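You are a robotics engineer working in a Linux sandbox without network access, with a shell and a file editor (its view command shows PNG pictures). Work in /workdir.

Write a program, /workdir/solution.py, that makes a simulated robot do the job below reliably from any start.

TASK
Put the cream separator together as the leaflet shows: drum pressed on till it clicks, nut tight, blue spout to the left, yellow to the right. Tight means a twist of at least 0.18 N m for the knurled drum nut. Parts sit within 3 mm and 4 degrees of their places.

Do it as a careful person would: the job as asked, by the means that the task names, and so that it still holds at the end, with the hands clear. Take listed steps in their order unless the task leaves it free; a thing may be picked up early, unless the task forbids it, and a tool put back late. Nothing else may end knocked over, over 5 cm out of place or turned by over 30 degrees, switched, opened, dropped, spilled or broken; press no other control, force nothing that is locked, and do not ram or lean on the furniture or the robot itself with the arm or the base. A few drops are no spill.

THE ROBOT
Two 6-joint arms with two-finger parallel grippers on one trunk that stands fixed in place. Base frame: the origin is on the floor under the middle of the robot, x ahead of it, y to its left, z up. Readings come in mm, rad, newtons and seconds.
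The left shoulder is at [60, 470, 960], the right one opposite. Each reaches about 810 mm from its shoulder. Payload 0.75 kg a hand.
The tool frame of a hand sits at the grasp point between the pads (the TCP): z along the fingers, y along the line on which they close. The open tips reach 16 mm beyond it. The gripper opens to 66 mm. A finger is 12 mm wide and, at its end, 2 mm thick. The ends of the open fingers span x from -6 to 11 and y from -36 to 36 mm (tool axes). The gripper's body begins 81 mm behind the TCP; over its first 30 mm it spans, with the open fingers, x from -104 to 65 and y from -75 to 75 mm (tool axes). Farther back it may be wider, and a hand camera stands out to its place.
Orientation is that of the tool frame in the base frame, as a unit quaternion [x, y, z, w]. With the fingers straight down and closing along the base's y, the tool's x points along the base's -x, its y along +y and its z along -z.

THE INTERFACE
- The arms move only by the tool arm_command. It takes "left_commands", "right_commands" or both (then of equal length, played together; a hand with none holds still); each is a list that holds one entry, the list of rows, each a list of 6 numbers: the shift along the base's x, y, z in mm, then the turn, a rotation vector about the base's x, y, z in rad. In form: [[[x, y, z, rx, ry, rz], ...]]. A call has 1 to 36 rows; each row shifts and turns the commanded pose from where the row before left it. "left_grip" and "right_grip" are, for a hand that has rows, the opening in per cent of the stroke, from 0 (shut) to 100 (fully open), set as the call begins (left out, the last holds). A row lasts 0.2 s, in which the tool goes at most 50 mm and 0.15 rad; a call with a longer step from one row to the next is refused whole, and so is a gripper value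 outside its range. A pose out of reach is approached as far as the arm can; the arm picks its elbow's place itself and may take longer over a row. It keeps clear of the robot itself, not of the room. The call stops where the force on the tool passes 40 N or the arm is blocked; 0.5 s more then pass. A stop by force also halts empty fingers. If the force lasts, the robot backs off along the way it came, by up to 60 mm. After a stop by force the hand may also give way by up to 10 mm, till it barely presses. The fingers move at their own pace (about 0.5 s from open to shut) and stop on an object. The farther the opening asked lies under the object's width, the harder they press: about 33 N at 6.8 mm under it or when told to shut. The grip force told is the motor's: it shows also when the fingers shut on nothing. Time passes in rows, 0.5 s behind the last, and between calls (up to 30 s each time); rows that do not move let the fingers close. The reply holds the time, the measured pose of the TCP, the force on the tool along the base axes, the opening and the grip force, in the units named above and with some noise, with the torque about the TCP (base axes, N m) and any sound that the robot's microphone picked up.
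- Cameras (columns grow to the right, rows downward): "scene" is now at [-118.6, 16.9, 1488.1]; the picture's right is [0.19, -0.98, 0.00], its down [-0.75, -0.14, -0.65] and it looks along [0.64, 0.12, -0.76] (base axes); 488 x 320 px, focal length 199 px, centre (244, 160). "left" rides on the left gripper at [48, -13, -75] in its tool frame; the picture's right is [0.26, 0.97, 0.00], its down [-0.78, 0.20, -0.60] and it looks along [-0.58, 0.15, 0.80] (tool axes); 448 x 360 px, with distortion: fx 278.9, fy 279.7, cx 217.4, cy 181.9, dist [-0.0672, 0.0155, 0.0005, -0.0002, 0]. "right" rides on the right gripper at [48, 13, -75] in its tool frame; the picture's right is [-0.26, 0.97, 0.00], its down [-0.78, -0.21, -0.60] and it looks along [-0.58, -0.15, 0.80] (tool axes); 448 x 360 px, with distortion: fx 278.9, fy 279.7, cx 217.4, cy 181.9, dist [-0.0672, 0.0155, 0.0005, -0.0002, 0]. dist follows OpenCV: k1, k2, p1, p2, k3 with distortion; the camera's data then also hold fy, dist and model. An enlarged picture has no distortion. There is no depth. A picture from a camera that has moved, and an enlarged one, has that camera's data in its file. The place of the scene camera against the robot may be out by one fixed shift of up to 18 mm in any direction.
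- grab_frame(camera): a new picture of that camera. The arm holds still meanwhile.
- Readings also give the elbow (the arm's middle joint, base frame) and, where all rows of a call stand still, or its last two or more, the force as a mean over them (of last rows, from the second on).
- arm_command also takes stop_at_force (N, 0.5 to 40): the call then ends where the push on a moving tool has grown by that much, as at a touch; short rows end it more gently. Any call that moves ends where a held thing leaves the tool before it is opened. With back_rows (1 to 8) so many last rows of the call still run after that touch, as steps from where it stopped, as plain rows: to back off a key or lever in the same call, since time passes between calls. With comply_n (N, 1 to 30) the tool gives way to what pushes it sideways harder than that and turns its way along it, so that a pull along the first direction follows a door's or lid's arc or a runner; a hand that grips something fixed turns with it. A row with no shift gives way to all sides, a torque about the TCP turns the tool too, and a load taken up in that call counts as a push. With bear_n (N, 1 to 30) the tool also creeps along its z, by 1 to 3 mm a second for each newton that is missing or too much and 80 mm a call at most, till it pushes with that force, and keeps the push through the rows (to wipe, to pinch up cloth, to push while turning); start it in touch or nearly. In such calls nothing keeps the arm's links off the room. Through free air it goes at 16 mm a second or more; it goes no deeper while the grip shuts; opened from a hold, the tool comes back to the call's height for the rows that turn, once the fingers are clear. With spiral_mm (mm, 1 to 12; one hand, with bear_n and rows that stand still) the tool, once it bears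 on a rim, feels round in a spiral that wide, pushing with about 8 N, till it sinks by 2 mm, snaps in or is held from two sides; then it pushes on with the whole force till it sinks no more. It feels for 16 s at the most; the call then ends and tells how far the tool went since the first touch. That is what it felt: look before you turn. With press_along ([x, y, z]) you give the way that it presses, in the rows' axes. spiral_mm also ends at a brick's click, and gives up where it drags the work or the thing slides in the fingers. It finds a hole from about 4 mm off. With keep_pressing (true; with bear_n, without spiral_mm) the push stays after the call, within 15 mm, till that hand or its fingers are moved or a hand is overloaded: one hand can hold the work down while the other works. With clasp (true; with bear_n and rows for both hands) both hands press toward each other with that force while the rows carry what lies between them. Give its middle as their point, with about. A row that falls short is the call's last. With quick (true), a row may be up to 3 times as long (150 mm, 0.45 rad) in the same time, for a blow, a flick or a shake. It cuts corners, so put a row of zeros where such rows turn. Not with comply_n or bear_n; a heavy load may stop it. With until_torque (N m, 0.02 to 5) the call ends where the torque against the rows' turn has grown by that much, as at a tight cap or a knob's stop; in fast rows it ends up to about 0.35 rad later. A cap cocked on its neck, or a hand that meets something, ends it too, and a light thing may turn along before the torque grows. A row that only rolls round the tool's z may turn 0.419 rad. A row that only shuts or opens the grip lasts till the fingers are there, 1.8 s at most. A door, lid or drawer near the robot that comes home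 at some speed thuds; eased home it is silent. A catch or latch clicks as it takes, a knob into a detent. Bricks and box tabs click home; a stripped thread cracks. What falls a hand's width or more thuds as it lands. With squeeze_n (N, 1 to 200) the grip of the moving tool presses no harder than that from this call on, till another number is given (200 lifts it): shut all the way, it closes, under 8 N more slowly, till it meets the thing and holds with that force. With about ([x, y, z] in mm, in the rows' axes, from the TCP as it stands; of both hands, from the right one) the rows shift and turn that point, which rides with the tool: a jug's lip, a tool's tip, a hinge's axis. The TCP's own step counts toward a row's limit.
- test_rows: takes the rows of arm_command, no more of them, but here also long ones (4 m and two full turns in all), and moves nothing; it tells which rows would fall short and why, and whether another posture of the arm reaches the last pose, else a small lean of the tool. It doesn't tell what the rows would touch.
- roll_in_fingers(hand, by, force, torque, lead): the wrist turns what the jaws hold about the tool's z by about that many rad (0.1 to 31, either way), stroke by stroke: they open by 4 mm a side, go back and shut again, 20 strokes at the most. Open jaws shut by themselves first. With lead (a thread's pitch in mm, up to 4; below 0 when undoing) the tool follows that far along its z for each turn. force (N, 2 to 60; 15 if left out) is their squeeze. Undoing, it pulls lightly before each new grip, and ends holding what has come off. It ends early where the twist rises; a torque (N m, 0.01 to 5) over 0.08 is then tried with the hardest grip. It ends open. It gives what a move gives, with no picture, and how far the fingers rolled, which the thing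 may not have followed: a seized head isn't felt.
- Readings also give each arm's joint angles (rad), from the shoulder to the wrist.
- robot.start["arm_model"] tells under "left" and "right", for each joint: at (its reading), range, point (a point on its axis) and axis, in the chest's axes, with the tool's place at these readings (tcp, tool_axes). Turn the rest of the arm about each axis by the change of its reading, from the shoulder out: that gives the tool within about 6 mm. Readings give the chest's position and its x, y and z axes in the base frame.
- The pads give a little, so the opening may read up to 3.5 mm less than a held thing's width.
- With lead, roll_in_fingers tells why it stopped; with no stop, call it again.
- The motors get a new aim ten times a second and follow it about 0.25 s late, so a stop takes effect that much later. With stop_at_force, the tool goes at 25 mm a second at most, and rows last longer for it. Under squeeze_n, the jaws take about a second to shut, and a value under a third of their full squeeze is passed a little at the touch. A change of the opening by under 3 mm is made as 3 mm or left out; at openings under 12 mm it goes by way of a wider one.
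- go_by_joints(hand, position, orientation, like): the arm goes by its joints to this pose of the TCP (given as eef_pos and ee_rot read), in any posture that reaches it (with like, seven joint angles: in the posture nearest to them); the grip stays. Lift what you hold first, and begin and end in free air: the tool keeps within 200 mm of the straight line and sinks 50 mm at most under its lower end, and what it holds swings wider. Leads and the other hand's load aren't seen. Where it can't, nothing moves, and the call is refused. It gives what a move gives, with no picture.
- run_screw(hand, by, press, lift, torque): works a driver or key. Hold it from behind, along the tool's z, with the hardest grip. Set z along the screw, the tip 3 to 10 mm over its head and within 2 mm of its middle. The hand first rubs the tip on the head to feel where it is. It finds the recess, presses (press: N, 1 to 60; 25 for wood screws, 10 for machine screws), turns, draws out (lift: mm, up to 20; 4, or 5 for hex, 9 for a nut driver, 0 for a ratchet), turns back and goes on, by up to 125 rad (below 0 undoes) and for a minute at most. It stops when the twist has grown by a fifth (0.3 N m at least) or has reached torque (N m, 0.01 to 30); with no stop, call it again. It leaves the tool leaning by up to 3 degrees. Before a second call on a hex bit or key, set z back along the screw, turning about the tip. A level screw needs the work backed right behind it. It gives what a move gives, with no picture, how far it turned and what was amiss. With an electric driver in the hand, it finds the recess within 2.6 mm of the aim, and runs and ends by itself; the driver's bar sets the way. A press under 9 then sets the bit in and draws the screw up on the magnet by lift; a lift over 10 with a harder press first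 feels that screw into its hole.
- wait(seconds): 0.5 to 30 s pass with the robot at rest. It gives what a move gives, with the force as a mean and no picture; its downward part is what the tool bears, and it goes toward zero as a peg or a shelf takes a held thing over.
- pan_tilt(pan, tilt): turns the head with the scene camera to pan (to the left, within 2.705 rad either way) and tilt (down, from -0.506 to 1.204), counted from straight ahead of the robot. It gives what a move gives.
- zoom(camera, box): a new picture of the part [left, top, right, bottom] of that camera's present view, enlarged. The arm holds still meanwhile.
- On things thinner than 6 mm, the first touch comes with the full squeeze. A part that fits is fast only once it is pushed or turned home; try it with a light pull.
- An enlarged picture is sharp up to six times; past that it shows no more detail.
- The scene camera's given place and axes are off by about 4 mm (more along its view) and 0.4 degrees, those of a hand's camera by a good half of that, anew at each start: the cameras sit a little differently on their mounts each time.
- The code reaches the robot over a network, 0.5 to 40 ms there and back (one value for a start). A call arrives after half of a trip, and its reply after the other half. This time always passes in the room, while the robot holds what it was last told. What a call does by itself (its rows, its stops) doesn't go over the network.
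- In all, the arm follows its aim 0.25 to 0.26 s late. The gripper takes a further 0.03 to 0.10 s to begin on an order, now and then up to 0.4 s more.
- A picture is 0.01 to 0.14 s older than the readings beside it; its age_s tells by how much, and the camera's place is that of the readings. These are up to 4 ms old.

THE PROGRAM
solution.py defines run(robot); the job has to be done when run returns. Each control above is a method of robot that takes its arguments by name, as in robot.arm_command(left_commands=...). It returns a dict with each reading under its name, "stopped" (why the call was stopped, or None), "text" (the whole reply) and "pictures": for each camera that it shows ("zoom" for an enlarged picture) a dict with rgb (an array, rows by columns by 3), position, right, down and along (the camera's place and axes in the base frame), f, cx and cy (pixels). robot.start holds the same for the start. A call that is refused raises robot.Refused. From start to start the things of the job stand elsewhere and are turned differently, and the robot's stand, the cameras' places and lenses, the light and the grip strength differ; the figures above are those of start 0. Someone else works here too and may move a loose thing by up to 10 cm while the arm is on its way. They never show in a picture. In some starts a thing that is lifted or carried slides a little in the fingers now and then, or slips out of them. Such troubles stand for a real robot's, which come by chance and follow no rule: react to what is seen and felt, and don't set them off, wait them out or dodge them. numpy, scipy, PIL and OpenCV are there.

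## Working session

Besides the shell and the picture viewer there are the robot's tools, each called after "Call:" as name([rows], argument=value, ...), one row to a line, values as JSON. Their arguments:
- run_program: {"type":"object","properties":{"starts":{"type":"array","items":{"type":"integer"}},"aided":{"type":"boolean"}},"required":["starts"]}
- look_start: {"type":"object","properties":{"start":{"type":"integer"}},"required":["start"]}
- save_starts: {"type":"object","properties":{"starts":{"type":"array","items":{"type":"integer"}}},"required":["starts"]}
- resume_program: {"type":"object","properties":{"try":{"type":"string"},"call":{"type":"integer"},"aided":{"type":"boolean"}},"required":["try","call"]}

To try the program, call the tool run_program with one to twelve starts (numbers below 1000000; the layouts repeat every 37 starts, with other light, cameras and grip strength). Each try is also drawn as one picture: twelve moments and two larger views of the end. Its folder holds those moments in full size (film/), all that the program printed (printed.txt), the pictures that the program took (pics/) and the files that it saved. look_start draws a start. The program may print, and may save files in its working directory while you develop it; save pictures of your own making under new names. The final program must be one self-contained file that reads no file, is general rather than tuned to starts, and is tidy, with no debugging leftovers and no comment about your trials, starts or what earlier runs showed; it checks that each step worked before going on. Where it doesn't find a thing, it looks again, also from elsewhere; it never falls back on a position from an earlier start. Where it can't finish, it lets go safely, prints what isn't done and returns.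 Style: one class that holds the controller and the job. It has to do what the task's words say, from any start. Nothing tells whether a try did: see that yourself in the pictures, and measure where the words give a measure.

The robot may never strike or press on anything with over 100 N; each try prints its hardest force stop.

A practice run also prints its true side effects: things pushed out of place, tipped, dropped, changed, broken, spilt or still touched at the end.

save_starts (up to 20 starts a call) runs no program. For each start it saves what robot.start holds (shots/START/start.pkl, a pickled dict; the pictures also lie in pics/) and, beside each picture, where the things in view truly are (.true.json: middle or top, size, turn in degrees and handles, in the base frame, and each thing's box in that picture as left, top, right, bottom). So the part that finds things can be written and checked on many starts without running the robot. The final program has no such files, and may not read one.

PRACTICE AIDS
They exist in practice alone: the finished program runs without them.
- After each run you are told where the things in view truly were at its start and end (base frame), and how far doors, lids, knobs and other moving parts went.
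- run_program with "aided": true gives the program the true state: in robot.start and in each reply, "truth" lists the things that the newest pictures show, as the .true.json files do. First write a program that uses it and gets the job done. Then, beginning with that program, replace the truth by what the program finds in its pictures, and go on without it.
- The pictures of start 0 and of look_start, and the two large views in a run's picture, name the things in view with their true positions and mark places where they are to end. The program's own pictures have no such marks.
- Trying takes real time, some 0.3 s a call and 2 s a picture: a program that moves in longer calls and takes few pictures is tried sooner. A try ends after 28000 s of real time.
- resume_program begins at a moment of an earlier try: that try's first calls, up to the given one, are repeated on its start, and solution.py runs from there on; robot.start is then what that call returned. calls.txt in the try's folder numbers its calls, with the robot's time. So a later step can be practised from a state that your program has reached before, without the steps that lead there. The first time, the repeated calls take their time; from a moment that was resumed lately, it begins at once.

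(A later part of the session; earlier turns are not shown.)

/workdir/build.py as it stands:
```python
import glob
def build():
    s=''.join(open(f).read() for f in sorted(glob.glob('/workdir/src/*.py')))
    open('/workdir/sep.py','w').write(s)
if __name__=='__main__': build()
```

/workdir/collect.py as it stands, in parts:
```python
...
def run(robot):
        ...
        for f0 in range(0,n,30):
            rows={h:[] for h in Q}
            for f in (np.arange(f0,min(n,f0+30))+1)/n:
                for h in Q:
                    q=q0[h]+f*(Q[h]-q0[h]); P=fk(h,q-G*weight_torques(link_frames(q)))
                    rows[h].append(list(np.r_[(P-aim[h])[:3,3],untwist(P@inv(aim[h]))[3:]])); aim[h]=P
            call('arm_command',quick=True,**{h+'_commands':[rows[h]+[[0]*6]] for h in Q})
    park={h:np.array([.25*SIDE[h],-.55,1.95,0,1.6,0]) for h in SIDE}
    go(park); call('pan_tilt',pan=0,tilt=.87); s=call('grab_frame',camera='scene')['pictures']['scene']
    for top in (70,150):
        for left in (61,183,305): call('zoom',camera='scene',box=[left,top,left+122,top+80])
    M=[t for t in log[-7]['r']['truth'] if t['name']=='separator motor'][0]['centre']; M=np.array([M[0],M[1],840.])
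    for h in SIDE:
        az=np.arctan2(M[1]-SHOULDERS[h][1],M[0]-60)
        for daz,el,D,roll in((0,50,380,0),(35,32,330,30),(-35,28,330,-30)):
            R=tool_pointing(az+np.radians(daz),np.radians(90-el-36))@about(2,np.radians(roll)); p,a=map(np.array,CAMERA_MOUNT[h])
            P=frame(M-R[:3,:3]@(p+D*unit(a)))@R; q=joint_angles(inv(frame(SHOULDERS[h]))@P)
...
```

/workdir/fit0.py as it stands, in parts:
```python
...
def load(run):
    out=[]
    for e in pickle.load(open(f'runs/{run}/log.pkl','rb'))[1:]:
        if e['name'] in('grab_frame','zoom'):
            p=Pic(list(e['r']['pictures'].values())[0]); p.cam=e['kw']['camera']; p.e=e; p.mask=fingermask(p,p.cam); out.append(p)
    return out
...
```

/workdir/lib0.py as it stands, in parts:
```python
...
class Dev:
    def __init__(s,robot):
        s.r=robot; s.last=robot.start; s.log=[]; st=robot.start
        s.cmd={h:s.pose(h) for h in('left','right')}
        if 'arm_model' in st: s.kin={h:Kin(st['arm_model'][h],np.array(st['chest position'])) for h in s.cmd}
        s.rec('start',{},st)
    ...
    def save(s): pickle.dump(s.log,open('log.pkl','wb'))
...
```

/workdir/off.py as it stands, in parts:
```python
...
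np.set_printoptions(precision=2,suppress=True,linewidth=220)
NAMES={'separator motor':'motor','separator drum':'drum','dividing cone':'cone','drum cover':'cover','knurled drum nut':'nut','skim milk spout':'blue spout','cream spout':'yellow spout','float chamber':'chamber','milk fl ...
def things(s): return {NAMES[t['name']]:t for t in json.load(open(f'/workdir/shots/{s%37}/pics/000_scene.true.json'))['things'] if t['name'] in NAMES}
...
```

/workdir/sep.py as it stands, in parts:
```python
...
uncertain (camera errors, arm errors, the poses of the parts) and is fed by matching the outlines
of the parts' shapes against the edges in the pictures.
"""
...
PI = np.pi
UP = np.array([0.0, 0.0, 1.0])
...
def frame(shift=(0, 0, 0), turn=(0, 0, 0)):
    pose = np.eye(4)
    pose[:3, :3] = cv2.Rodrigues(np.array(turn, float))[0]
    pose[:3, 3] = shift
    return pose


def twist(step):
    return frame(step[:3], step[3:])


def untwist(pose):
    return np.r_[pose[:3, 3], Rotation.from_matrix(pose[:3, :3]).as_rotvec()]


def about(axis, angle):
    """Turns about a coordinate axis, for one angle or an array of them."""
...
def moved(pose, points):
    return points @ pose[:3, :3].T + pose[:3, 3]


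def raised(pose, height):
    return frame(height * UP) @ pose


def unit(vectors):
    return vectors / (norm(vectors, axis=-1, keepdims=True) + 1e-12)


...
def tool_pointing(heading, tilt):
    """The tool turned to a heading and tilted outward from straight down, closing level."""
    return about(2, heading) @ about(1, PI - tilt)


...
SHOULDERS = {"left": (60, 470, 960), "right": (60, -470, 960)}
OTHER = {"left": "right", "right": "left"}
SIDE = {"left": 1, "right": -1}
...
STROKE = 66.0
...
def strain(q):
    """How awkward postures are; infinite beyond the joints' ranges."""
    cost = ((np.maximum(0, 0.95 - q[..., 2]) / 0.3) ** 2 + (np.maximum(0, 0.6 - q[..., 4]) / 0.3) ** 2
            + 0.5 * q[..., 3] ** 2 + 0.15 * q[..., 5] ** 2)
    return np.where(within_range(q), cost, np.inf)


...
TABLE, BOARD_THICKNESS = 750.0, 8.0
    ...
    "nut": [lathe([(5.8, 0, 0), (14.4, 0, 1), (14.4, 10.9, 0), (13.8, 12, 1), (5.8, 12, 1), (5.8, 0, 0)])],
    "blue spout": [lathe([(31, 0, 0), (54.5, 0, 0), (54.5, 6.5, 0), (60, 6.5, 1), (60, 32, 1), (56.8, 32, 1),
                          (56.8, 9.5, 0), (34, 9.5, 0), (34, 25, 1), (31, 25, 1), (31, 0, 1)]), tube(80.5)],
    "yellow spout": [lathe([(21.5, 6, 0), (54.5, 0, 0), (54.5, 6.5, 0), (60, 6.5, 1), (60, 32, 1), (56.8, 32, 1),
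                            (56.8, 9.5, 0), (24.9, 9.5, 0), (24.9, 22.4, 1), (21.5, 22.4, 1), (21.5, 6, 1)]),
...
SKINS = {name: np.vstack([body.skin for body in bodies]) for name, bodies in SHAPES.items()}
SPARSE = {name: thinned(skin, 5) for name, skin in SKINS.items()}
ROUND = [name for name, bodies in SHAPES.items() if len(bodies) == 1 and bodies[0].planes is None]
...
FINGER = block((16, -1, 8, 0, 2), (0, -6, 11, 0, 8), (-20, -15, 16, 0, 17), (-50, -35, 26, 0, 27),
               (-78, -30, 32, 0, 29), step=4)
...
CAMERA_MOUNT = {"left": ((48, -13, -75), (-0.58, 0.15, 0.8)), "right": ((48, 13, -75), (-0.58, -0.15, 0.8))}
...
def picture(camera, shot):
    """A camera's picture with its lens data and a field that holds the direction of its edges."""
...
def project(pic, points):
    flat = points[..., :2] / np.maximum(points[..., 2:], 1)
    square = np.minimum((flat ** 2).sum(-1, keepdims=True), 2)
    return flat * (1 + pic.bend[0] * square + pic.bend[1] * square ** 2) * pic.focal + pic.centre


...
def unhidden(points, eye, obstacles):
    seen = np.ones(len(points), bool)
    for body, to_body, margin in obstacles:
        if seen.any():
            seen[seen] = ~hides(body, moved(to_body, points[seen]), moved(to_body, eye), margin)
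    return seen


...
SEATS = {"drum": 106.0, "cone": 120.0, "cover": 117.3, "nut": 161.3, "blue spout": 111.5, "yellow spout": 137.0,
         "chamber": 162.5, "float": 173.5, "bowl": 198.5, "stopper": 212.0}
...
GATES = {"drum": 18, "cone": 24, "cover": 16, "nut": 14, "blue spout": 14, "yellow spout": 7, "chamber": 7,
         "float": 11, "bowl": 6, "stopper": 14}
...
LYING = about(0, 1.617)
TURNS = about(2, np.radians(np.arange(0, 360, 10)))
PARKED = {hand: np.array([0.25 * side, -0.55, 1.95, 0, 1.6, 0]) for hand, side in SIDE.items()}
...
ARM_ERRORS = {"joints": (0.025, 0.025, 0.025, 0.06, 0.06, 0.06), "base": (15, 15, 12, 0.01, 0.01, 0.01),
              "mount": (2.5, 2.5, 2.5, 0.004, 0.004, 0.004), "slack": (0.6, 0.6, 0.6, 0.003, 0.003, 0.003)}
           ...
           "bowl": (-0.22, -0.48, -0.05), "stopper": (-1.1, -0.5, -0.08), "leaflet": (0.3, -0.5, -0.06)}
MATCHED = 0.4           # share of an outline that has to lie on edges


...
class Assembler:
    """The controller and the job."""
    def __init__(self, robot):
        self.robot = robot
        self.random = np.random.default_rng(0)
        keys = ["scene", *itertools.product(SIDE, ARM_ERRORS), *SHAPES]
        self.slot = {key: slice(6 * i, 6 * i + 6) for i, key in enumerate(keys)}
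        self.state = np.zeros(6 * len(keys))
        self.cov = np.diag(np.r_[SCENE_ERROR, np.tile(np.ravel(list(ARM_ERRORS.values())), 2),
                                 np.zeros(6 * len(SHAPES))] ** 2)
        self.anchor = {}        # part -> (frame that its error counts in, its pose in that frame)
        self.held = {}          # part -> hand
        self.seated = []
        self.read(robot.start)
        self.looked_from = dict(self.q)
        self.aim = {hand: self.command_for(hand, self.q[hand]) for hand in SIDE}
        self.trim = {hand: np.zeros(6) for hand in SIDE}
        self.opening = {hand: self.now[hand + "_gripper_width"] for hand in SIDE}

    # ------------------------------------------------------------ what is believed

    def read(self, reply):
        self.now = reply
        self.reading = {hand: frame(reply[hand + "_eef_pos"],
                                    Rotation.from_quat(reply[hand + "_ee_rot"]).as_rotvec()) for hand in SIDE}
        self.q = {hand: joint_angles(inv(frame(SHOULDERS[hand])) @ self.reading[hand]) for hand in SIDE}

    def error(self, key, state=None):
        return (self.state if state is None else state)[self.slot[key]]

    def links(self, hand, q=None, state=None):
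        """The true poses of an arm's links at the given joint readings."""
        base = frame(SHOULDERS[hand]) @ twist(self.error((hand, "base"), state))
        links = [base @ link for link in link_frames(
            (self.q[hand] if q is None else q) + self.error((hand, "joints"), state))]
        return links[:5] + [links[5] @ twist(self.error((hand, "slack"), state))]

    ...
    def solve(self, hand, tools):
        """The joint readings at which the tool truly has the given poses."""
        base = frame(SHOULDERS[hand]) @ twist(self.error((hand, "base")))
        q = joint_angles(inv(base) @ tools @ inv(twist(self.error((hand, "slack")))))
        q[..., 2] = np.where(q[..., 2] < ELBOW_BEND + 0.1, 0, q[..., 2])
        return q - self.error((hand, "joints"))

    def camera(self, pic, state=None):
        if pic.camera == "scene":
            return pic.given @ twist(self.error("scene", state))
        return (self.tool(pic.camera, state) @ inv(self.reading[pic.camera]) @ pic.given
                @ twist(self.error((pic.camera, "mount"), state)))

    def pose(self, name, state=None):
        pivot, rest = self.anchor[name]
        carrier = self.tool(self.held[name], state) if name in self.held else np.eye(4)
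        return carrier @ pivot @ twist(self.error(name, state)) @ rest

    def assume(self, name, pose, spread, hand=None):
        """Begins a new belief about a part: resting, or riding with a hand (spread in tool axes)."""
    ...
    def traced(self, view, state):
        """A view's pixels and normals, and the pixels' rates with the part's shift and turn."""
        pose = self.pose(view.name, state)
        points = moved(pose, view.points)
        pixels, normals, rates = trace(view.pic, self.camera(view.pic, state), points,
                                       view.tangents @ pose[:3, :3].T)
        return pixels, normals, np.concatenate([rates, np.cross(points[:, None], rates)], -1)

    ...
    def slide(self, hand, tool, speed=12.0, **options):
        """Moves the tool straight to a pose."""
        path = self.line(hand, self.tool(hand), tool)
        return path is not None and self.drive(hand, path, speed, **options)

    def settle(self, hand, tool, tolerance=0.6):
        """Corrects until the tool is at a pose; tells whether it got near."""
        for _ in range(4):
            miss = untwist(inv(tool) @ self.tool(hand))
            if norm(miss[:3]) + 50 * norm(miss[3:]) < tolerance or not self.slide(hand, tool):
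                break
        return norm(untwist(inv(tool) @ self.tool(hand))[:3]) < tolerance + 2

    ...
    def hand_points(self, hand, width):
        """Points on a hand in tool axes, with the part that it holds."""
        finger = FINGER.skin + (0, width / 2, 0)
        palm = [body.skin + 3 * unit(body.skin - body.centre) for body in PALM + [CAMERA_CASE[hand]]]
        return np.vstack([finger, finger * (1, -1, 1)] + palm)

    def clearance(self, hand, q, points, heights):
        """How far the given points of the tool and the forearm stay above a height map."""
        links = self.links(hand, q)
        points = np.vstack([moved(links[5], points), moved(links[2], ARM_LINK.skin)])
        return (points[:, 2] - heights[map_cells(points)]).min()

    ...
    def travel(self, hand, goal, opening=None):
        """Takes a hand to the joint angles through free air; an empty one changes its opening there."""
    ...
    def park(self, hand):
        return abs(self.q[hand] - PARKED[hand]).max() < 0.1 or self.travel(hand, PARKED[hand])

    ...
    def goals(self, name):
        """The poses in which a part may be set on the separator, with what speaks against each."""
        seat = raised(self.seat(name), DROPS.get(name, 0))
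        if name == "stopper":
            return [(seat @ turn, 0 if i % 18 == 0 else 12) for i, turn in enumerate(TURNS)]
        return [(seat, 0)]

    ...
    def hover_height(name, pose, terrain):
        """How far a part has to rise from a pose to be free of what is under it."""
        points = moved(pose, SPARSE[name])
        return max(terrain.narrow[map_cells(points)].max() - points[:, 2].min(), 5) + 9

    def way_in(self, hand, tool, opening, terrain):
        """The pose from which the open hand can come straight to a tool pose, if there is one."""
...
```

```bash
cd /workdir; cat > src/j_look.py <<'E'
    # ------------------------------------------------------------ looking

    def snap(self, camera, box=None):
        if box is None:
            return self.robot.grab_frame(camera=camera)["pictures"][camera]
        return self.robot.zoom(camera=camera, box=[int(edge) for edge in box])["pictures"]["zoom"]

    def lens(self, camera):
        """A camera's plain picture from before, moved to where the camera is now."""
        pic, mount = self.plain[camera]
        return Record(**{**vars(pic), "given": self.reading.get(camera, np.eye(4)) @ mount})

    def focus(self, camera, points):
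        """A picture that is enlarged as far as the given points allow."""
        lens = self.lens(camera)
        pixels = project(lens, moved(inv(self.camera(lens)), points))
        low, high = pixels.min(0), pixels.max(0)
        share = max(((high - low + 24) / lens.size).max(), 1 / 6 if camera == "scene" else 1 / 3)
        if share > 0.8:
            return picture(camera, self.snap(camera))
        half = np.round(lens.size * share / 2)
        middle = np.clip(np.round((low + high) / 2), half, lens.size - half)
        return picture(camera, self.snap(camera, [*(middle - half), *(middle + half)]))

    def overview(self):
        """The whole work place from the head, put together from six enlarged pictures."""
        width, height = self.lens("scene").size // 4
        tiles = [[self.snap("scene", (left, top, left + width, top + height))
                  for left in width // 2 + width * np.arange(3)] for top in (height - 10, 2 * height - 10)]
        return picture("scene", {**tiles[0][0], "rgb": np.vstack([np.hstack([tile["rgb"] for tile in row])
                                                                  for row in tiles])})

    def loosen(self, key, spread):
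        self.cov[self.slot[key], self.slot[key]] += np.diag(np.square(spread))

    def age(self):
        """Lets go of what was known about an arm's error in a posture that it has left."""
        for hand in SIDE:
            change, slot = norm(self.q[hand] - self.looked_from[hand]), self.slot[hand, "slack"]
            kept = np.exp(-change / 0.4)
            self.state[slot] *= kept
            self.cov[slot] *= kept
            self.cov[:, slot] *= kept
            self.loosen((hand, "slack"), np.array(ARM_ERRORS["slack"]) * np.sqrt(1.02 - kept ** 2))
            self.loosen((hand, "joints"), np.full(6, 0.001 * np.sqrt(change)))
            self.looked_from[hand] = self.q[hand]

    def match(self, pics, name):
        """Fits all known things to the pictures; gives how well one of them matches."""
        self.age()
        views = [view for view in self.fit(pics, [key for key in self.anchor if key != "leaflet"])
                 if view.name == name]
        return sum(view.quality * len(view.points) for view in views) / (1 + sum(len(view.points) for view in views))

    def look(self, name, cameras, spread, wider=None, around=None):
        """Measures a part that may have shifted by a spread, or at worst by a wider one."""
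        points = moved(self.pose(name), SPARSE[name])
        points = points if around is None else np.vstack([points, around])
        pics = [self.focus(camera, points) for camera in cameras]
        self.loosen(name, spread)
        before = self.state, self.cov.copy()
        quality = self.match(pics, name)
        if quality < WELL_MATCHED and wider is not None:
            first, (self.state, self.cov) = (self.state, self.cov), before
            self.loosen(name, wider)
            second = self.match(pics, name)
            if second > max(quality + 0.08, MATCHED):
                return True
            self.state, self.cov = first
        return quality > MATCHED

    def viewpoints(self, hand, target, distances, elevations):
        """Clear postures in which a hand's camera looks at a point, with their bearings and elevations."""
        heading = np.arctan2(*(target[:2] - SHOULDERS[hand][:2])[::-1])
        place, axis = map(np.array, CAMERA_MOUNT[hand])
        terrain, points, found = self.terrain(hand), self.hand_points(hand, STROKE)[::5], []
        for swing, elevation, distance in itertools.product(np.radians(np.arange(-60, 61, 15)), elevations, distances):
            tool = tool_pointing(heading + swing, PI / 2 - elevation - np.arctan2(-axis[0], axis[2]))
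            tool[:3, 3] = target - moved(tool, place + distance * unit(axis))
            q = self.solve(hand, tool)
            if strain(q) < 3 and self.clearance(hand, q, points, terrain.wide) > 15:
                found.append(Record(q=q, eye=moved(tool, place), distance=distance, swing=swing, elevation=elevation))
        return found

    def watch(self, hand, name):
        """Brings a hand to where its camera sees a part from the side, across the head's view."""
        points = moved(self.pose(name), SPARSE[name][:150])
        target, head = points.mean(0), self.camera(self.lens("scene"))[:3, 3]
        obstacles = [entry for entry in self.obstacles(self.lens(hand)) if entry[0] is not FINGER]
        foot = points[points[:, 2] < points[:, 2].min() + 20]

        def merit(view):
            seen = unhidden(foot + 3 * unit(view.eye - foot), view.eye, obstacles).mean()
            across = norm(np.cross(unit(view.eye - target), unit(head - target)))
            return 4 * min(seen, 0.4) + 2 * across - view.distance / 300 - 0.3 * strain(view.q)

        views = self.viewpoints(hand, target, (260, 320, 400), np.radians((15, 25, 35, 45)))
        return any(self.travel(hand, view.q, STROKE) for view in sorted(views, key=merit, reverse=True)[:3])

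    # ------------------------------------------------------------ taking stock

    def find_motor(self, pic):
        """Finds the motor, by which all other places are then reckoned."""
        prior = self.state.copy(), self.cov.copy()
        if not self.find("motor", [pic], TURNS[:1], np.array([380.0, -300]), np.array([720.0, 300])):
            return False
        motor, (self.state, self.cov) = frame((*self.pose("motor")[:2, 3], TABLE + BOARD_THICKNESS)), prior
        self.assume("motor", motor, np.zeros(6))
        self.assume("board", motor @ frame((-50, 0, 0)), (2, 2, 0, 0, 0, 0))
        self.assume("holder", motor @ frame((40, 145, 0)), (2, 2, 0, 0, 0, 0))
        self.match([pic], "motor")
        return True

    def find_loose(self, name, pics):
        """Searches the whole work place for a part in the ways that it can stand or lie."""
        middle = self.pose("board")[:2, 3]
        if name == "leaflet":
            return self.find(name, pics, about(2, np.radians(np.arange(-24, 25, 3))) @ about(1, 0.53),
                             middle + (220, -500), middle + (440, 200))
        ways = [TURNS[:1]]
        if name == "stopper":
            ways = [TURNS[:18:2], [turn @ LYING @ roll for turn in TURNS[::2] for roll in TURNS[:18:6]]]
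        return any(self.find(name, pics, attitudes, middle - (215, 530), middle + (310, 530)) for attitudes in ways)

    def calibrate(self, hand):
        """Learns an arm's errors from pictures of the things taken in different postures."""
        views = self.viewpoints(hand, self.pose("motor")[:3, 3] + 80 * UP, (340, 400), np.radians((30, 40, 50)))
        for swing, elevation in ((0, 0.87), (0.6, 0.52), (-0.6, 0.52)):
            view = min(views, key=lambda view: norm((view.swing - swing, view.elevation - elevation)) + view.distance / 1e3)
            if self.travel(hand, view.q + (0, 0, 0, 0, 0, 0.7 * swing), STROKE):
                self.match([picture(hand, self.snap(hand))], "motor")
        self.park(hand)

    def survey(self):
        for hand in SIDE:
            self.drive(hand, [PARKED[hand]])
        self.read(self.robot.pan_tilt(pan=0.0, tilt=0.87))
        pic = picture("scene", self.snap("scene"))
        self.plain["scene"] = pic, pic.given
        pic = self.overview()
        self.find_motor(pic)
        for name in ("leaflet", "bowl", "yellow spout", "blue spout", "chamber", "drum", "cover", "cone", "float",
                     "nut", "stopper"):
            self.find_loose(name, [pic])
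        for hand in SIDE:
            self.calibrate(hand)

E
cat > src/k_job.py <<'E'
    # ------------------------------------------------------------ handling parts

    def tool_for(self, name, pose):
        """The tool pose that brings a held part to a pose."""
        return pose @ inv(self.pose(name)) @ self.tool(self.held[name])

    def pick(self, move):
        """Takes a part as planned and lifts it clear; tells whether the hand holds it."""
        name, hand, kind = move.name, move.hand, move.kind
        self.park(OTHER[hand])
        outside = self.way_in(hand, self.pose(name) @ move.tool, kind.opening, self.terrain())
        if outside is None or not self.travel(hand, self.solve(hand, outside), kind.opening):
            return False
        outside = inv(self.pose(name)) @ outside
        for share in (0.65, 1.0):
            if not self.look(name, [hand], RESTING):
                return False
            self.slide(hand, self.pose(name) @ outside @ twist(share * untwist(inv(outside) @ move.tool)))
        self.look(name, [hand], RESTING)
        self.settle(hand, self.pose(name) @ move.tool)
        width = self.grip(hand, 0)
        if not kind.width - 4.5 < width < kind.width + 3:
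            return False
        self.assume(name, self.tool(hand) @ inv(move.tool), GRIPPED, hand)
        rise = self.hover_height(name, self.pose(name), self.terrain(without=name))
        self.slide(hand, raised(self.tool(hand), rise))
        return self.look(name, [hand], HELD, SLIPPED)

    def hover(self, move):
        name, hand = move.name, move.hand
        rise = self.hover_height(name, move.goal, self.terrain(without=name))
        self.travel(hand, self.solve(hand, self.tool_for(name, raised(move.goal, rise))))
        self.watch(OTHER[hand], name)
        around = moved(move.goal, SPARSE[name])
        for height in (rise, GATES[name] + 3):
            for _ in range(3):
                self.settle(hand, self.tool_for(name, raised(move.goal, height)))
                self.look(name, ["scene", *SIDE], HELD, SLIPPED, around)
                if norm((self.pose(name) - move.goal)[:2, 3]) < 0.8:
                    break


def run(robot):
    Assembler(robot).run()
E
python - <<'E'
import re
p='/workdir/src/d_consts.py'; s=open(p).read()
s=s.replace("MATCHED = 0.4           # share of an outline that has to lie on edges\n","""MATCHED, WELL_MATCHED = 0.4, 0.55       # share of an outline that lies on edges
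# How far a part may have shifted and turned unseen: at rest, and in the hand (tool axes).
RESTING = (0.5, 0.5, 0.2, 0.004, 0.004, 0.004)
GRIPPED = (2.0, 0.4, 2.0, 0.015, 0.04, 0.015)
HELD = (0.3, 0.1, 0.3, 0.003, 0.01, 0.003)
SLIPPED = (4.0, 0.5, 4.0, 0.04, 0.15, 0.04)
""")
open(p,'w').write(s)
p='/workdir/src/e_state.py'; s=open(p).read()
s=s.replace("""        self.looked_from = dict(self.q)
""","""        self.looked_from = dict(self.q)
        self.plain = {}         # camera -> (a plain picture, the camera's place on what carries it)
        for hand in SIDE:
            pic = picture(hand, robot.start["pictures"][hand])
            self.plain[hand] = pic, inv(self.reading[hand]) @ pic.given
""")
open(p,'w').write(s)
E
cat > dev.py <<'E'
"""dev wrapper: logging, overlays, checkpoints"""
import sys,os,time,pickle,traceback; sys.path.insert(0,'/workdir')
import numpy as np,cv2
from PIL import Image
import sep
from sep import *
np.set_printoptions(precision=2,suppress=True,linewidth=220)
NAMES={'separator motor':'motor','separator drum':'drum','dividing cone':'cone','drum cover':'cover','knurled drum nut':'nut','skim milk spout':'blue spout','cream spout':'yellow spout','float chamber':'chamber','milk float':'float','separator bowl':'bowl','milk stopper':'stopper','dairy board':'board'}
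LOG=open('log.txt','w') if os.path.basename(os.getcwd())!='workdir' else sys.stdout
def log(*a): print(*a,file=LOG,flush=True)
class Spy:
    def __init__(s,robot,n=0): s.r=robot; s.n=n; s.start=robot.start; s.Refused=robot.Refused; s.truth={}; s.rec=[]; s.note(robot.start)
    def note(s,r):
        for t in r.get('truth') or []:
            if t['name'] in NAMES: s.truth[NAMES[t['name']]]=t
    def __getattr__(s,k):
        f=getattr(s.r,k)
        def g(**kw):
            s.n+=1; r=f(**kw); s.note(r)
            s.rec.append((s.n,k,kw,{a:b for a,b in r.items() if a not in('pictures','truth','arm_model')}))
            extra=[l for l in r['text'].split('\n') if not l.startswith(('t:','left_','right_','chest','head'))] if k not in('zoom','grab_frame') else []
            if r.get('stopped') or extra: log(f'   !{s.n} {k}',r.get('stopped'),' | '.join(extra)[:300])
            return r
        return g
def ov(a,pic,views):
    im=pic.rgb.copy(); sc=1 if im.shape[1]>600 else 2
    im=cv2.resize(im,None,fx=sc,fy=sc,interpolation=cv2.INTER_CUBIC)
    for v in views:
        if v.pic is pic:
            for p in (a.traced(v,a.state)[0]+.5)*sc-.5: cv2.circle(im,tuple(np.round(p*16).astype(int)),14,(0,255,0) if v.quality>MATCHED else (255,0,0),-1,cv2.LINE_AA,4)
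    return im
def fmt(u): return '[%.1f %.1f %.1f|%.1f %.1f %.1f]'%(*u[:3],*np.degrees(u[3:]))
class Dev(Assembler):
    quiet=0; shots=0
    def rel(s,n):
        P=s.pose(n); M=s.pose('motor'); a=P[:3,2]
        return '(%.1f %.1f %.1f tilt %.1f %.1f%s)'%(*(P-M)[:3,3],np.degrees(np.arcsin(a[0])),np.degrees(np.arcsin(a[1])),'' if n in ROUND else ' yaw %.1f'%np.degrees(np.arctan2(P[1,0],P[0,0])))
    def err(s,n):
        T=s.robot.truth
        if n not in T or 'motor' not in T: return ''
        L=SKINS[n]; c=moved(s.pose(n),(L.max(0)+L.min(0))/2); o=np.array([*T['motor']['centre'][:2],758])-s.pose('motor')[:3,3]
        return 'err%s tt%s'%((c+o-T[n]['centre']).round(1),T[n]['tilt'])
    def match(s,pics,name):
        pre=pickle.dumps(s.pack()); s._v=[]; q=super().match(pics,name); n=s.robot.n; tag=f'{n:04d}'
        while os.path.exists(f'ov/{tag}.pkl'): tag+='b'
        os.makedirs('ov',exist_ok=True); pickle.dump((pre,[{**{k:getattr(p,k) for k in('camera','given','rgb','bend','focal','centre')}} for p in pics],name),open(f'ov/{tag}.pkl','wb'))
        for p in pics: Image.fromarray(ov(s,p,s._v)).save(f'ov/{tag}_{p.camera}.jpg',quality=88)
        log(f' {tag} match {name} q{q:.2f}',' '.join(p.camera[0].upper()+':'+','.join(f'{v.name[:3]}{v.quality*100:.0f}'+(f'/{len(v.points)}' if v.name==name else '') for v in s._v if v.pic is p and (v.name==name or v.quality<.5)) for p in pics),s.rel(name) if name in s.anchor else '',s.err(name) if name in s.anchor else '')
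        return q
    def fit(s,pics,names):
        s._v=super().fit(pics,names); return s._v
    def find(s,name,*a,**k):
        t=time.time(); e=super().find(name,*a,**k); log(f' {s.robot.n} find {name} {e:.1f} {time.time()-t:.0f}s',s.rel(name) if e and 'motor' in s.anchor else '',s.err(name) if e and 'motor' in s.anchor else ''); return e
    def drive(s,hand,path,*a,**k):
        r=super().drive(hand,path,*a,**k); want=s.links(hand,path[-1])[5]; T=s.tool(hand)
        log(f'  {s.robot.n} drive {hand[0]} {len(path)}{"" if r else " FAILED"} miss',fmt(np.r_[(T-want)[:3,3],untwist(T@inv(want))[3:]]),'F',np.round(s.now[hand+'_contact_force']).astype(int),'w%.1f'%s.now[hand+'_gripper_width'],k or ''); return r
    def grip(s,hand,opening,**k):
        w=super().grip(hand,opening,**k); log(f'  {s.robot.n} grip {hand[0]} {opening:.0f} -> {w} f{s.now[hand+"_grasp_force"]}'); return w
    def route(s,*a,**k):
        t=time.time(); r=super().route(*a,**k)
        if r is None or time.time()-t>2: log('  route',a[0],r is not None,'%.1fs'%(time.time()-t))
        return r
    def plan(s,name,*a,**k):
        t=time.time(); m=super().plan(name,*a,**k)
        if m is None: log('PLAN',name,None)
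        else:
            T=s.pose(name)@m.tool if name in s.anchor else m.tool; G=m.goal@m.tool; f=lambda T:np.degrees(np.arccos(-T[2,2]))
            log(f'PLAN {name} {m.hand} w{m.kind.width:.0f} tilt {f(T):.0f}->{f(G):.0f} final {m.final} cost {m.cost:.1f} {time.time()-t:.1f}s')
        return m
    def pack(s): return {k:v for k,v in vars(s).items() if k not in('robot','_v','plain')}
    def checkpoint(s,tag):
        s.read(s.robot.wait(seconds=0.5)); log(f'CHECKPOINT {tag} call {s.robot.n}')
        pickle.dump((s.pack(),s.plain,s.robot.n,s.robot.truth),open(f'ck_{tag}.pkl','wb'))
def start(robot,cls=Dev,resume=None):
    if resume is None: return cls(Spy(robot))
    d,plain,n,truth=pickle.load(open(resume,'rb')); a=cls.__new__(cls); vars(a).update(d); a.plain=plain; a.robot=Spy(robot,n); a.robot.truth={**truth,**a.robot.truth}; a.read(robot.start); return a
def guarded(a,f):
    t=time.time()
    try: f(a)
    except Exception: log(traceback.format_exc()); print('CRASH',traceback.format_exc()[-400:])
    pickle.dump(a.robot.rec,open('rec.pkl','wb')); log('END calls',a.robot.n,'%.0fs'%(time.time()-t))
E
cat > solution.py <<'E'
import sys; sys.path.insert(0,'/workdir')
from dev import *
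def job(a):
    a.survey()
    for h in SIDE: log(h,[fmt(a.error((h,k))) if k!='joints' else np.degrees(a.error((h,k))) for k in ARM_ERRORS])
    for n in SEATS:
        if n in a.anchor: log(n,a.rel(n),a.err(n))
    a.checkpoint('survey')
    m=a.plan('drum',a.goals('drum')); a.move=m
    log('pick',a.pick(m)); a.hover(m); a.checkpoint('hover')
def run(robot): guarded(start(robot),job)
E
python build.py; python -c "import dev"
```

```text
(no output)
```

Call:
run_program(starts=[0], aided=true)

```text
start 0: the program ran to its end; ended at 99 s after 83 calls; force stops 0; side effects: sep drum is still touched; picture: runs/014_start0/film.png
truly, at the start (base frame, mm): dividing cone middle [400.0, -12.0, 775.0], turned -90.0 degrees; drum cover middle [411.0, -130.0, 780.0], turned 51.0 degrees; skim milk spout middle [605.0, -215.0, 774.0], turned 0.0 degrees; cream spout middle [401.0, -286.0, 774.0], turned 107.0 degrees; float chamber middle [420.0, 197.0, 779.0], turned -90.0 degrees; milk float middle [408.0, 403.0, 769.0], turned 18.0 degrees; separator bowl middle [580.0, 323.0, 800.0], turned -90.0 degrees; milk stopper middle [695.0, 107.0, 802.0], turned -122.0 degrees; separator drum middle [400.0, 75.0, 792.0], turned -90.0 degrees; knurled drum nut middle [490.0, -100.0, 764.0], turned -90.0 degrees; separator motor middle [565.0, 25.0, 820.0], turned -90.0 degrees; dairy board middle [515.0, 25.0, 764.0], turned -90.0 degrees
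truly, at the end (base frame, mm): dividing cone middle [400.0, -12.0, 775.0], turned -90.0 degrees; drum cover middle [411.0, -130.0, 780.0], turned 51.0 degrees; skim milk spout middle [605.0, -215.0, 774.0], turned 0.0 degrees; cream spout middle [401.0, -286.0, 774.0], turned 107.0 degrees; float chamber middle [420.0, 197.0, 779.0], turned -90.0 degrees; milk float middle [408.0, 403.0, 769.0], turned 18.0 degrees; separator bowl middle [580.0, 323.0, 800.0], turned -90.0 degrees; milk stopper middle [695.0, 107.0, 802.0], turned -122.0 degrees; separator drum middle [564.0, 25.0, 919.0], turned -10.0 degrees; knurled drum nut middle [490.0, -100.0, 764.0], turned -90.0 degrees; separator motor middle [565.0, 25.0, 820.0], turned -90.0 degrees; dairy board middle [515.0, 25.0, 764.0], turned -90.0 degrees; cream separator leaflet middle [839.0, -266.0, 883.0], turned -96.0 degrees
```

```bash
cd /workdir; cat runs/014_start0/log.txt | cut -c1-210; ls runs/014_start0/ov | grep jpg | tr '\n' ' '
```

```text
   !1 arm_command None left joints allow a turn about the tool's z of: [2.967, -2.967]
  1 drive l 1 miss [1.6 0.7 -0.5|0.3 0.1 -0.1] F [3 0 4] w66.1 
   !2 arm_command None right joints allow a turn about the tool's z of: [2.967, -2.967]
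  2 drive r 1 miss [-0.3 2.7 -1.7|-0.3 -0.1 -0.1] F [3 0 2] w66.1 
 10 find motor 8.8 1s (0.0 0.0 0.0 tilt 0.1 -0.1) err[ 0.1 -0.1 -0. ] tt0
 0010 match motor q0.86 S:mot86/255 (0.0 0.0 0.0 tilt 0.0 0.0) err[0. 0. 0.] tt0
 10 find leaflet 6.6 1s (178.8 -282.8 -7.1 tilt 30.3 -2.7 yaw -5.2) 
 10 find bowl 6.7 1s (13.5 297.7 -0.1 tilt 0.3 0.0) err[-1.2 -0.3 -0.1] tt0
 10 find yellow spout 8.1 1s (-195.0 -321.5 0.0 tilt 0.0 0.0 yaw 108.5) err[ 0.3 -0.   0. ] tt0
 10 find blue spout 5.9 1s (38.8 -200.0 -0.0 tilt 0.0 -0.0 yaw -1.4) err[-2.2 -0.5 -0. ] tt0
 10 find chamber 7.5 1s (-144.7 172.5 0.1 tilt 0.0 -0.0) err[0.3 0.5 0.1] tt0
 10 find drum 3.3 0s (-164.8 50.2 0.0 tilt -0.0 -0.0) err[0.2 0.2 0.5] tt0
 10 find cover 2.6 0s (-153.6 -155.4 0.0 tilt 0.0 -0.0) err[ 0.4 -0.4  0. ] tt0
 10 find cone 1.7 0s (-164.8 -36.9 -0.0 tilt 0.1 0.0) err[ 0.3  0.1 -0. ] tt0
 10 find float 2.0 0s (-156.3 379.2 0.0 tilt -0.0 -0.0) err[0.7 1.2 0.5] tt0
 10 find nut 1.9 0s (-75.5 -125.1 0.0 tilt -0.0 -0.0) err[-0.4 -0.1  0. ] tt0
 10 find stopper 2.4 1s (128.1 81.7 -8.0 tilt -0.0 0.1 yaw 54.8) err[-2.  -0.3 -0.3] tt0
   !11 arm_command None left joints allow a turn about the tool's z of: [3.142, -2.967]
  11 drive l 3 miss [-1.0 -0.8 -0.8|0.1 -0.0 0.2] F [-6  6 -3] w66.1 
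 0012 match motor q0.77 L:mot77/221,boa46 (0.0 0.0 0.0 tilt 0.0 0.0) err[0. 0. 0.] tt0
   !13 arm_command None left joints allow a turn about the tool's z of: [3.665, -2.269]
  13 drive l 3 miss [2.2 -0.6 -0.0|0.3 0.4 0.1] F [ 4 -6  1] w66.1 
 0014 match motor q0.71 L:mot72/174 (0.0 0.0 0.0 tilt 0.0 0.0) err[0. 0. 0.] tt0
   !15 arm_command None left joints allow a turn about the tool's z of: [2.443, -3.491]
  15 drive l 3 miss [1.0 -1.2 -1.2|0.2 -0.4 0.3] F [ 5 -3  0] w66.1 
 0016 match motor q0.68 L:mot68/178,boa45 (0.0 0.0 0.0 tilt 0.0 0.0) err[0. 0. 0.] tt0
   !17 arm_command None left joints allow a turn about the tool's z of: [2.967, -2.967]
  17 drive l 3 miss [-1.8 0.5 -0.3|-0.1 -0.1 -0.2] F [4 0 3] w66.1 
   !18 arm_command None right joints allow a turn about the tool's z of: [2.967, -3.142]
  18 drive r 3 miss [0.2 -1.8 -0.7|0.1 0.5 0.2] F [-7 -8 -3] w66.1 
 0019 match motor q0.52 R:mot53/218,dru19 (0.0 0.0 0.0 tilt 0.0 0.0) err[0. 0. 0.] tt0
   !20 arm_command None right joints allow a turn about the tool's z of: [3.491, -2.443]
  20 drive r 3 miss [3.3 -0.2 -0.0|-0.1 -0.3 -0.1] F [6 4 0] w66.1 
 0021 match motor q0.59 R:mot59/239,dru29,con26 (0.0 0.0 0.0 tilt 0.0 0.0) err[0. 0. 0.] tt0
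   !22 arm_command None right joints allow a turn about the tool's z of: [2.443, -3.491]
  22 drive r 3 miss [0.9 0.8 -1.0|-0.3 0.4 0.0] F [-2 -7 -2] w66.1 
 0023 match motor q0.71 R:mot71/125 (0.0 0.0 0.0 tilt 0.0 0.0) err[0. 0. 0.] tt0
   !24 arm_command None right joints allow a turn about the tool's z of: [2.967, -2.967]
  24 drive r 3 miss [-1.1 -0.3 -0.1|-0.1 -0.3 -0.1] F [3 0 2] w66.1 
left [array([ 0.15,  0.03,  0.01, -1.28, -0.08, -0.98]), '[-18.0 16.8 1.2|-0.3 0.2 0.0]', '[1.0 -0.9 -0.7|0.0 0.1 0.0]', '[-0.0 -0.0 0.0|-0.0 0.0 -0.0]']
right [array([ 1.15,  0.38,  0.08, -4.09, -1.29, -1.67]), '[-21.2 19.8 3.4|-0.2 0.1 0.2]', '[2.3 -0.8 -3.3|0.1 0.1 0.1]', '[0.2 0.6 0.4|0.1 -0.2 0.1]']
drum (-165.0 50.2 0.2 tilt -0.0 -0.0) err[-0.   0.1  0.7] tt0
cone (-165.2 -37.0 0.1 tilt 0.1 -0.0) err[-0.2 -0.   0.1] tt0
cover (-154.0 -155.3 0.2 tilt 0.0 -0.0) err[ 0.  -0.3  0.2] tt0
nut (-75.4 -125.1 0.1 tilt -0.0 0.0) err[-0.4 -0.1  0.1] tt0
blue spout (39.2 -200.2 -0.2 tilt 0.1 0.0 yaw -1.4) err[-1.7 -0.7 -0.2] tt0
yellow spout (-195.1 -321.2 0.0 tilt 0.0 0.0 yaw 108.4) err[0.2 0.2 0. ] tt0
chamber (-144.8 172.4 0.3 tilt 0.0 -0.0) err[0.2 0.4 0.3] tt0
float (-155.9 379.3 0.0 tilt -0.0 -0.0) err[1.1 1.3 0.5] tt0
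bowl (14.3 297.9 -0.2 tilt 0.3 -0.1) err[-0.4 -0.1 -0.2] tt0
stopper (129.3 81.8 -8.2 tilt -0.1 0.1 yaw 55.0) err[-0.7 -0.1 -0.5] tt0
CHECKPOINT survey call 25
PLAN drum left w14 tilt 37->38 final True cost 1.5 0.1s
   !26 arm_command None left joints allow a turn about the tool's z of: [2.967, -2.967]
  26 grip l 34 -> 33.8 f0.1
   !27 arm_command None left joints allow a turn about the tool's z of: [1.047, -4.887]
  27 drive l 3 miss [-1.4 -0.1 -0.6|0.2 0.1 0.1] F [-5  5  1] w33.8 
 0028 match drum q0.58 L:boa42,dru59/231 (-164.6 50.5 -0.0 tilt 0.0 0.0) err[0.4 0.5 0.5] tt0
   !29 arm_command None left joints allow a turn about the tool's z of: [1.047, -4.887]
  29 drive l 4 miss [-1.0 0.9 0.9|0.0 0.0 -0.1] F [-1 -1  2] w33.8 
 0030 match drum q0.62 L:boa30,yel33,dru62/238 (-164.4 51.0 0.0 tilt -0.0 0.1) err[0.6 1.  0.5] tt0
   !31 arm_command None left joints allow a turn about the tool's z of: [1.047, -4.887]
  31 drive l 3 miss [-1.2 -1.3 1.9|-0.2 -0.0 0.2] F [-4  3  2] w33.8 
 0032 match drum q0.63 L:boa17,dru64/231 (-165.0 50.7 0.2 tilt 0.0 0.2) err[0.  0.9 0.7] tt0
   !33 arm_command None left joints allow a turn about the tool's z of: [1.047, -4.887]
  33 drive l 1 miss [-0.1 -1.1 0.7|0.1 -0.2 0.2] F [-6  4  2] w33.8 
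   !34 arm_command None left joints allow a turn about the tool's z of: [1.047, -4.887]
  34 drive l 1 miss [-0.7 -0.1 -0.6|0.1 0.3 -0.0] F [-5  3  2] w33.8 
   !35 arm_command None left joints allow a turn about the tool's z of: [1.047, -4.887]
  35 drive l 1 miss [-0.2 -0.1 -0.6|0.1 -0.0 -0.2] F [ 4 -3 -2] w33.8 
   !36 arm_command None left joints allow a turn about the tool's z of: [1.047, -4.887]
  36 drive l 1 miss [0.9 0.8 -0.6|0.0 -0.0 0.1] F [ 5 -4 -2] w33.8 
   !37 arm_command None left joints allow a turn about the tool's z of: [1.047, -4.887]
  37 grip l 0 -> 12.9 f33.3
   !38 arm_command None left joints allow a turn about the tool's z of: [1.047, -4.887]
  38 drive l 2 miss [-1.2 1.5 -4.1|0.4 0.1 -0.2] F [ 1 -1 -5] w12.9 
 0039 match drum q0.66 L:boa0,dru67/161 (-166.3 52.4 10.6 tilt 0.7 0.5) err[0.2 0.8 0.1] tt0
pick True
   !40 arm_command None left joints allow a turn about the tool's z of: [2.967, -2.967]
  40 drive l 19 miss [-1.7 1.9 1.1|0.2 0.6 0.2] F [-9  7 -2] w12.9 
   !41 arm_command None right joints allow a turn about the tool's z of: [4.189, -1.745]
  41 drive r 3 miss [-0.4 -0.1 -1.4|-0.1 -0.1 -0.3] F [-9 -4 -2] w66.1 
   !42 arm_command None left joints allow a turn about the tool's z of: [2.967, -2.967]
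  42 drive l 1 miss [0.2 1.5 1.4|0.2 0.1 0.3] F [0 0 1] w12.9 
   !43 arm_command None left joints allow a turn about the tool's z of: [2.967, -2.967]
  43 drive l 1 miss [1.0 0.5 -0.3|0.1 -0.1 0.0] F [-1  1  0] w12.9 
   !44 arm_command None left joints allow a turn about the tool's z of: [2.967, -2.967]
  44 drive l 1 miss [-0.5 0.3 -1.5|0.1 0.3 -0.0] F [ 0  1 -3] w12.9 
   !45 arm_command None left joints allow a turn about the tool's z of: [2.967, -2.967]
  45 drive l 1 miss [0.7 -0.7 -0.2|-0.1 -0.3 -0.0] F [ 6 -5 -3] w12.9 
 0048 match drum q0.50 S:dru65/68 L:dru56/139 R:mot38,sto46,dru42/196 (1.9 -1.4 134.4 tilt -0.4 0.3) err[ 0.7  0.7 -0.1] tt0
 0048b match drum q0.52 S:dru67/68 L:dru56/138 R:mot35,dru44/204 (1.8 -1.4 134.3 tilt 0.1 0.2) err[ 0.9  0.7 -0.2] tt0
   !49 arm_command None left joints allow a turn about the tool's z of: [2.967, -2.967]
  49 drive l 1 miss [0.3 -0.3 -2.3|-0.1 0.0 -0.1] F [ 8 -8 -1] w12.9 
   !50 arm_command None left joints allow a turn about the tool's z of: [2.967, -2.967]
  50 drive l 1 miss [1.4 -0.7 5.8|-0.2 -0.2 -0.1] F [-4  3 -4] w12.9 
   !51 arm_command None left joints allow a turn about the tool's z of: [2.967, -2.967]
  51 drive l 1 miss [0.7 -1.5 3.2|-0.1 -0.2 -0.0] F [ 7 -7 -1] w12.9 
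   !52 arm_command None left joints allow a turn about the tool's z of: [2.967, -2.967]
  52 drive l 1 miss [0.0 -1.6 1.2|-0.2 -0.2 0.0] F [ 8 -7  0] w12.9 
 0055 match drum q0.55 S:dru71/70 L:dru59/138 R:mot35,sto50,dru47/199 (0.2 -1.9 135.2 tilt -0.1 0.1) err[1.2 0.1 0.7] tt1
   !56 arm_command None left joints allow a turn about the tool's z of: [2.967, -2.967]
  56 drive l 1 miss [0.3 0.8 -4.5|0.1 0.4 0.0] F [10 -8 -1] w12.9 
   !57 arm_command None left joints allow a turn about the tool's z of: [2.967, -2.967]
  57 drive l 1 miss [-0.2 1.0 -4.4|0.4 0.2 0.1] F [ 1  0 -4] w12.9 
   !58 arm_command None left joints allow a turn about the tool's z of: [2.967, -2.967]
  58 drive l 1 miss [-0.4 0.4 -1.7|0.2 0.2 0.0] F [ 1  0 -5] w12.9 
   !59 arm_command None left joints allow a turn about the tool's z of: [2.967, -2.967]
  59 drive l 1 miss [0.5 -0.5 1.2|-0.2 -0.2 0.0] F [ 6 -5 -2] w12.9 
 0062 match drum q0.54 S:dru72/70 L:dru54/138 R:mot31,dru48/200 (0.7 -0.7 135.3 tilt -0.2 0.4) err[ 0.6  0.5 -0.2] tt0
 0062b match drum q0.55 S:dru71/70 L:dru58/136 R:mot31,dru48/199 (0.6 -0.8 135.4 tilt -0.2 0.3) err[ 0.5  0.4 -0.1] tt0
   !63 arm_command None left joints allow a turn about the tool's z of: [2.967, -2.967]
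  63 drive l 2 miss [-0.8 1.5 0.0|0.3 0.0 0.0] F [-5  4 -1] w12.9 
   !64 arm_command None left joints allow a turn about the tool's z of: [2.967, -2.967]
  64 drive l 1 miss [0.5 -0.1 2.3|-0.0 -0.4 0.1] F [-7  6 -2] w12.9 
   !65 arm_command None left joints allow a turn about the tool's z of: [2.967, -2.967]
  65 drive l 1 miss [0.2 -1.0 2.7|-0.6 -0.2 0.0] F [ 0 -1  0] w12.9 
   !66 arm_command None left joints allow a turn about the tool's z of: [2.967, -2.967]
  66 drive l 1 miss [-0.4 0.3 0.1|0.2 0.2 0.1] F [-5  4 -2] w12.9 
 0069 match drum q0.55 S:dru73/69 L:dru57/140 R:mot37,sto49,dru48/205 (-0.9 0.6 127.1 tilt 0.4 -0.3) err[1.3 0.4 0.6] tt1
   !70 arm_command None left joints allow a turn about the tool's z of: [2.967, -2.967]
  70 drive l 1 miss [-0.8 0.5 -1.3|0.2 0.3 0.1] F [ 4 -3 -2] w12.9 
   !71 arm_command None left joints allow a turn about the tool's z of: [2.967, -2.967]
  71 drive l 1 miss [0.9 -1.3 -0.5|-0.4 -0.3 -0.1] F [ 7 -7 -1] w12.9 
   !72 arm_command None left joints allow a turn about the tool's z of: [2.967, -2.967]
  72 drive l 1 miss [-0.5 0.7 -2.2|0.3 0.2 0.0] F [ 2 -1 -5] w12.9 
   !73 arm_command None left joints allow a turn about the tool's z of: [2.967, -2.967]
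  73 drive l 1 miss [0.7 -0.5 2.6|-0.2 -0.1 -0.0] F [-2  1 -4] w12.9 
 0076 match drum q0.54 S:dru69/68 L:dru57/139 R:mot37,sto49,dru48/204 (0.8 -0.8 129.5 tilt -0.2 0.2) err[ 0.7  0.4 -0. ] tt0
 0076b match drum q0.55 S:dru70/69 L:dru57/139 R:mot38,sto49,dru48/209 (0.8 -0.7 129.5 tilt -0.2 0.1) err[ 0.7  0.3 -0. ] tt0
   !77 arm_command None left joints allow a turn about the tool's z of: [2.967, -2.967]
  77 drive l 1 miss [-0.5 0.1 -1.9|-0.0 0.0 0.0] F [ 3 -3  0] w12.9 
   !78 arm_command None left joints allow a turn about the tool's z of: [2.967, -2.967]
  78 drive l 1 miss [0.2 -0.4 1.3|-0.1 -0.1 0.0] F [-9  8 -2] w12.9 
   !79 arm_command None left joints allow a turn about the tool's z of: [2.967, -2.967]
  79 drive l 1 miss [-0.2 -0.1 -0.0|-0.0 0.0 0.0] F [ 5 -4  0] w12.9 
 0082 match drum q0.57 S:dru72/68 L:dru61/139 R:mot41,sto48,dru49/205 (-0.3 0.1 127.0 tilt 0.0 -0.0) err[0.7 0.  0.5] tt1
CHECKPOINT hover call 83
END calls 83 97s
0010_scene.jpg 0012_left.jpg 0014_left.jpg 0016_left.jpg 0019_right.jpg 0021_right.jpg 0023_right.jpg 0028_left.jpg 0030_left.jpg 0032_left.jpg 0039_left.jpg 0048_left.jpg 0048_right.jpg 0048_scene.jpg 0048b_left.jpg 0048b_right.jpg 0048b_scene.jpg 0055_left.jpg 0055_right.jpg 0055_scene.jpg 0062_left.jpg 0062_right.jpg 0062_scene.jpg 0062b_left.jpg 0062b_right.jpg 0062b_scene.jpg 0069_left.jpg 0069_right.jpg 0069_scene.jpg 0076_left.jpg 0076_right.jpg 0076_scene.jpg 0076b_left.jpg 0076b_right.jpg 0076b_scene.jpg 0082_left.jpg 0082_right.jpg 0082_scene.jpg 
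```

```bash
cd /workdir; sed -i "s/if not l.startswith(('t:','left_','right_','chest','head'))\]/if not l.startswith(('t:','left_','right_','chest','head')) and 'joints allow' not in l]/" dev.py; cat mont.py; cd runs/014_start0/ov; python ../../../mont.py /workdir/v/a.png 2 0.8 0032_left.jpg 0082_left.jpg 0082_right.jpg 0082_scene.jpg
```

```text
import sys
from PIL import Image, ImageDraw
# usage: mont.py out cols scale files...
out=sys.argv[1]; cols=int(sys.argv[2]); sc=float(sys.argv[3]); fs=sys.argv[4:]
ims=[Image.open(f).convert('RGB') for f in fs]
ims=[im.resize((int(im.width*sc),int(im.height*sc)),Image.LANCZOS) for im in ims]
w=max(i.width for i in ims); h=max(i.height for i in ims)
rows=(len(ims)+cols-1)//cols
M=Image.new('RGB',(w*cols,h*rows))
d=ImageDraw.Draw(M)
for k,im in enumerate(ims):
    M.paste(im,((k%cols)*w,(k//cols)*h)); d.text(((k%cols)*w+2,(k//cols)*h+2),'/'.join(fs[k].split('/')[-1:]),fill=(255,255,0))
M.save(out)
```

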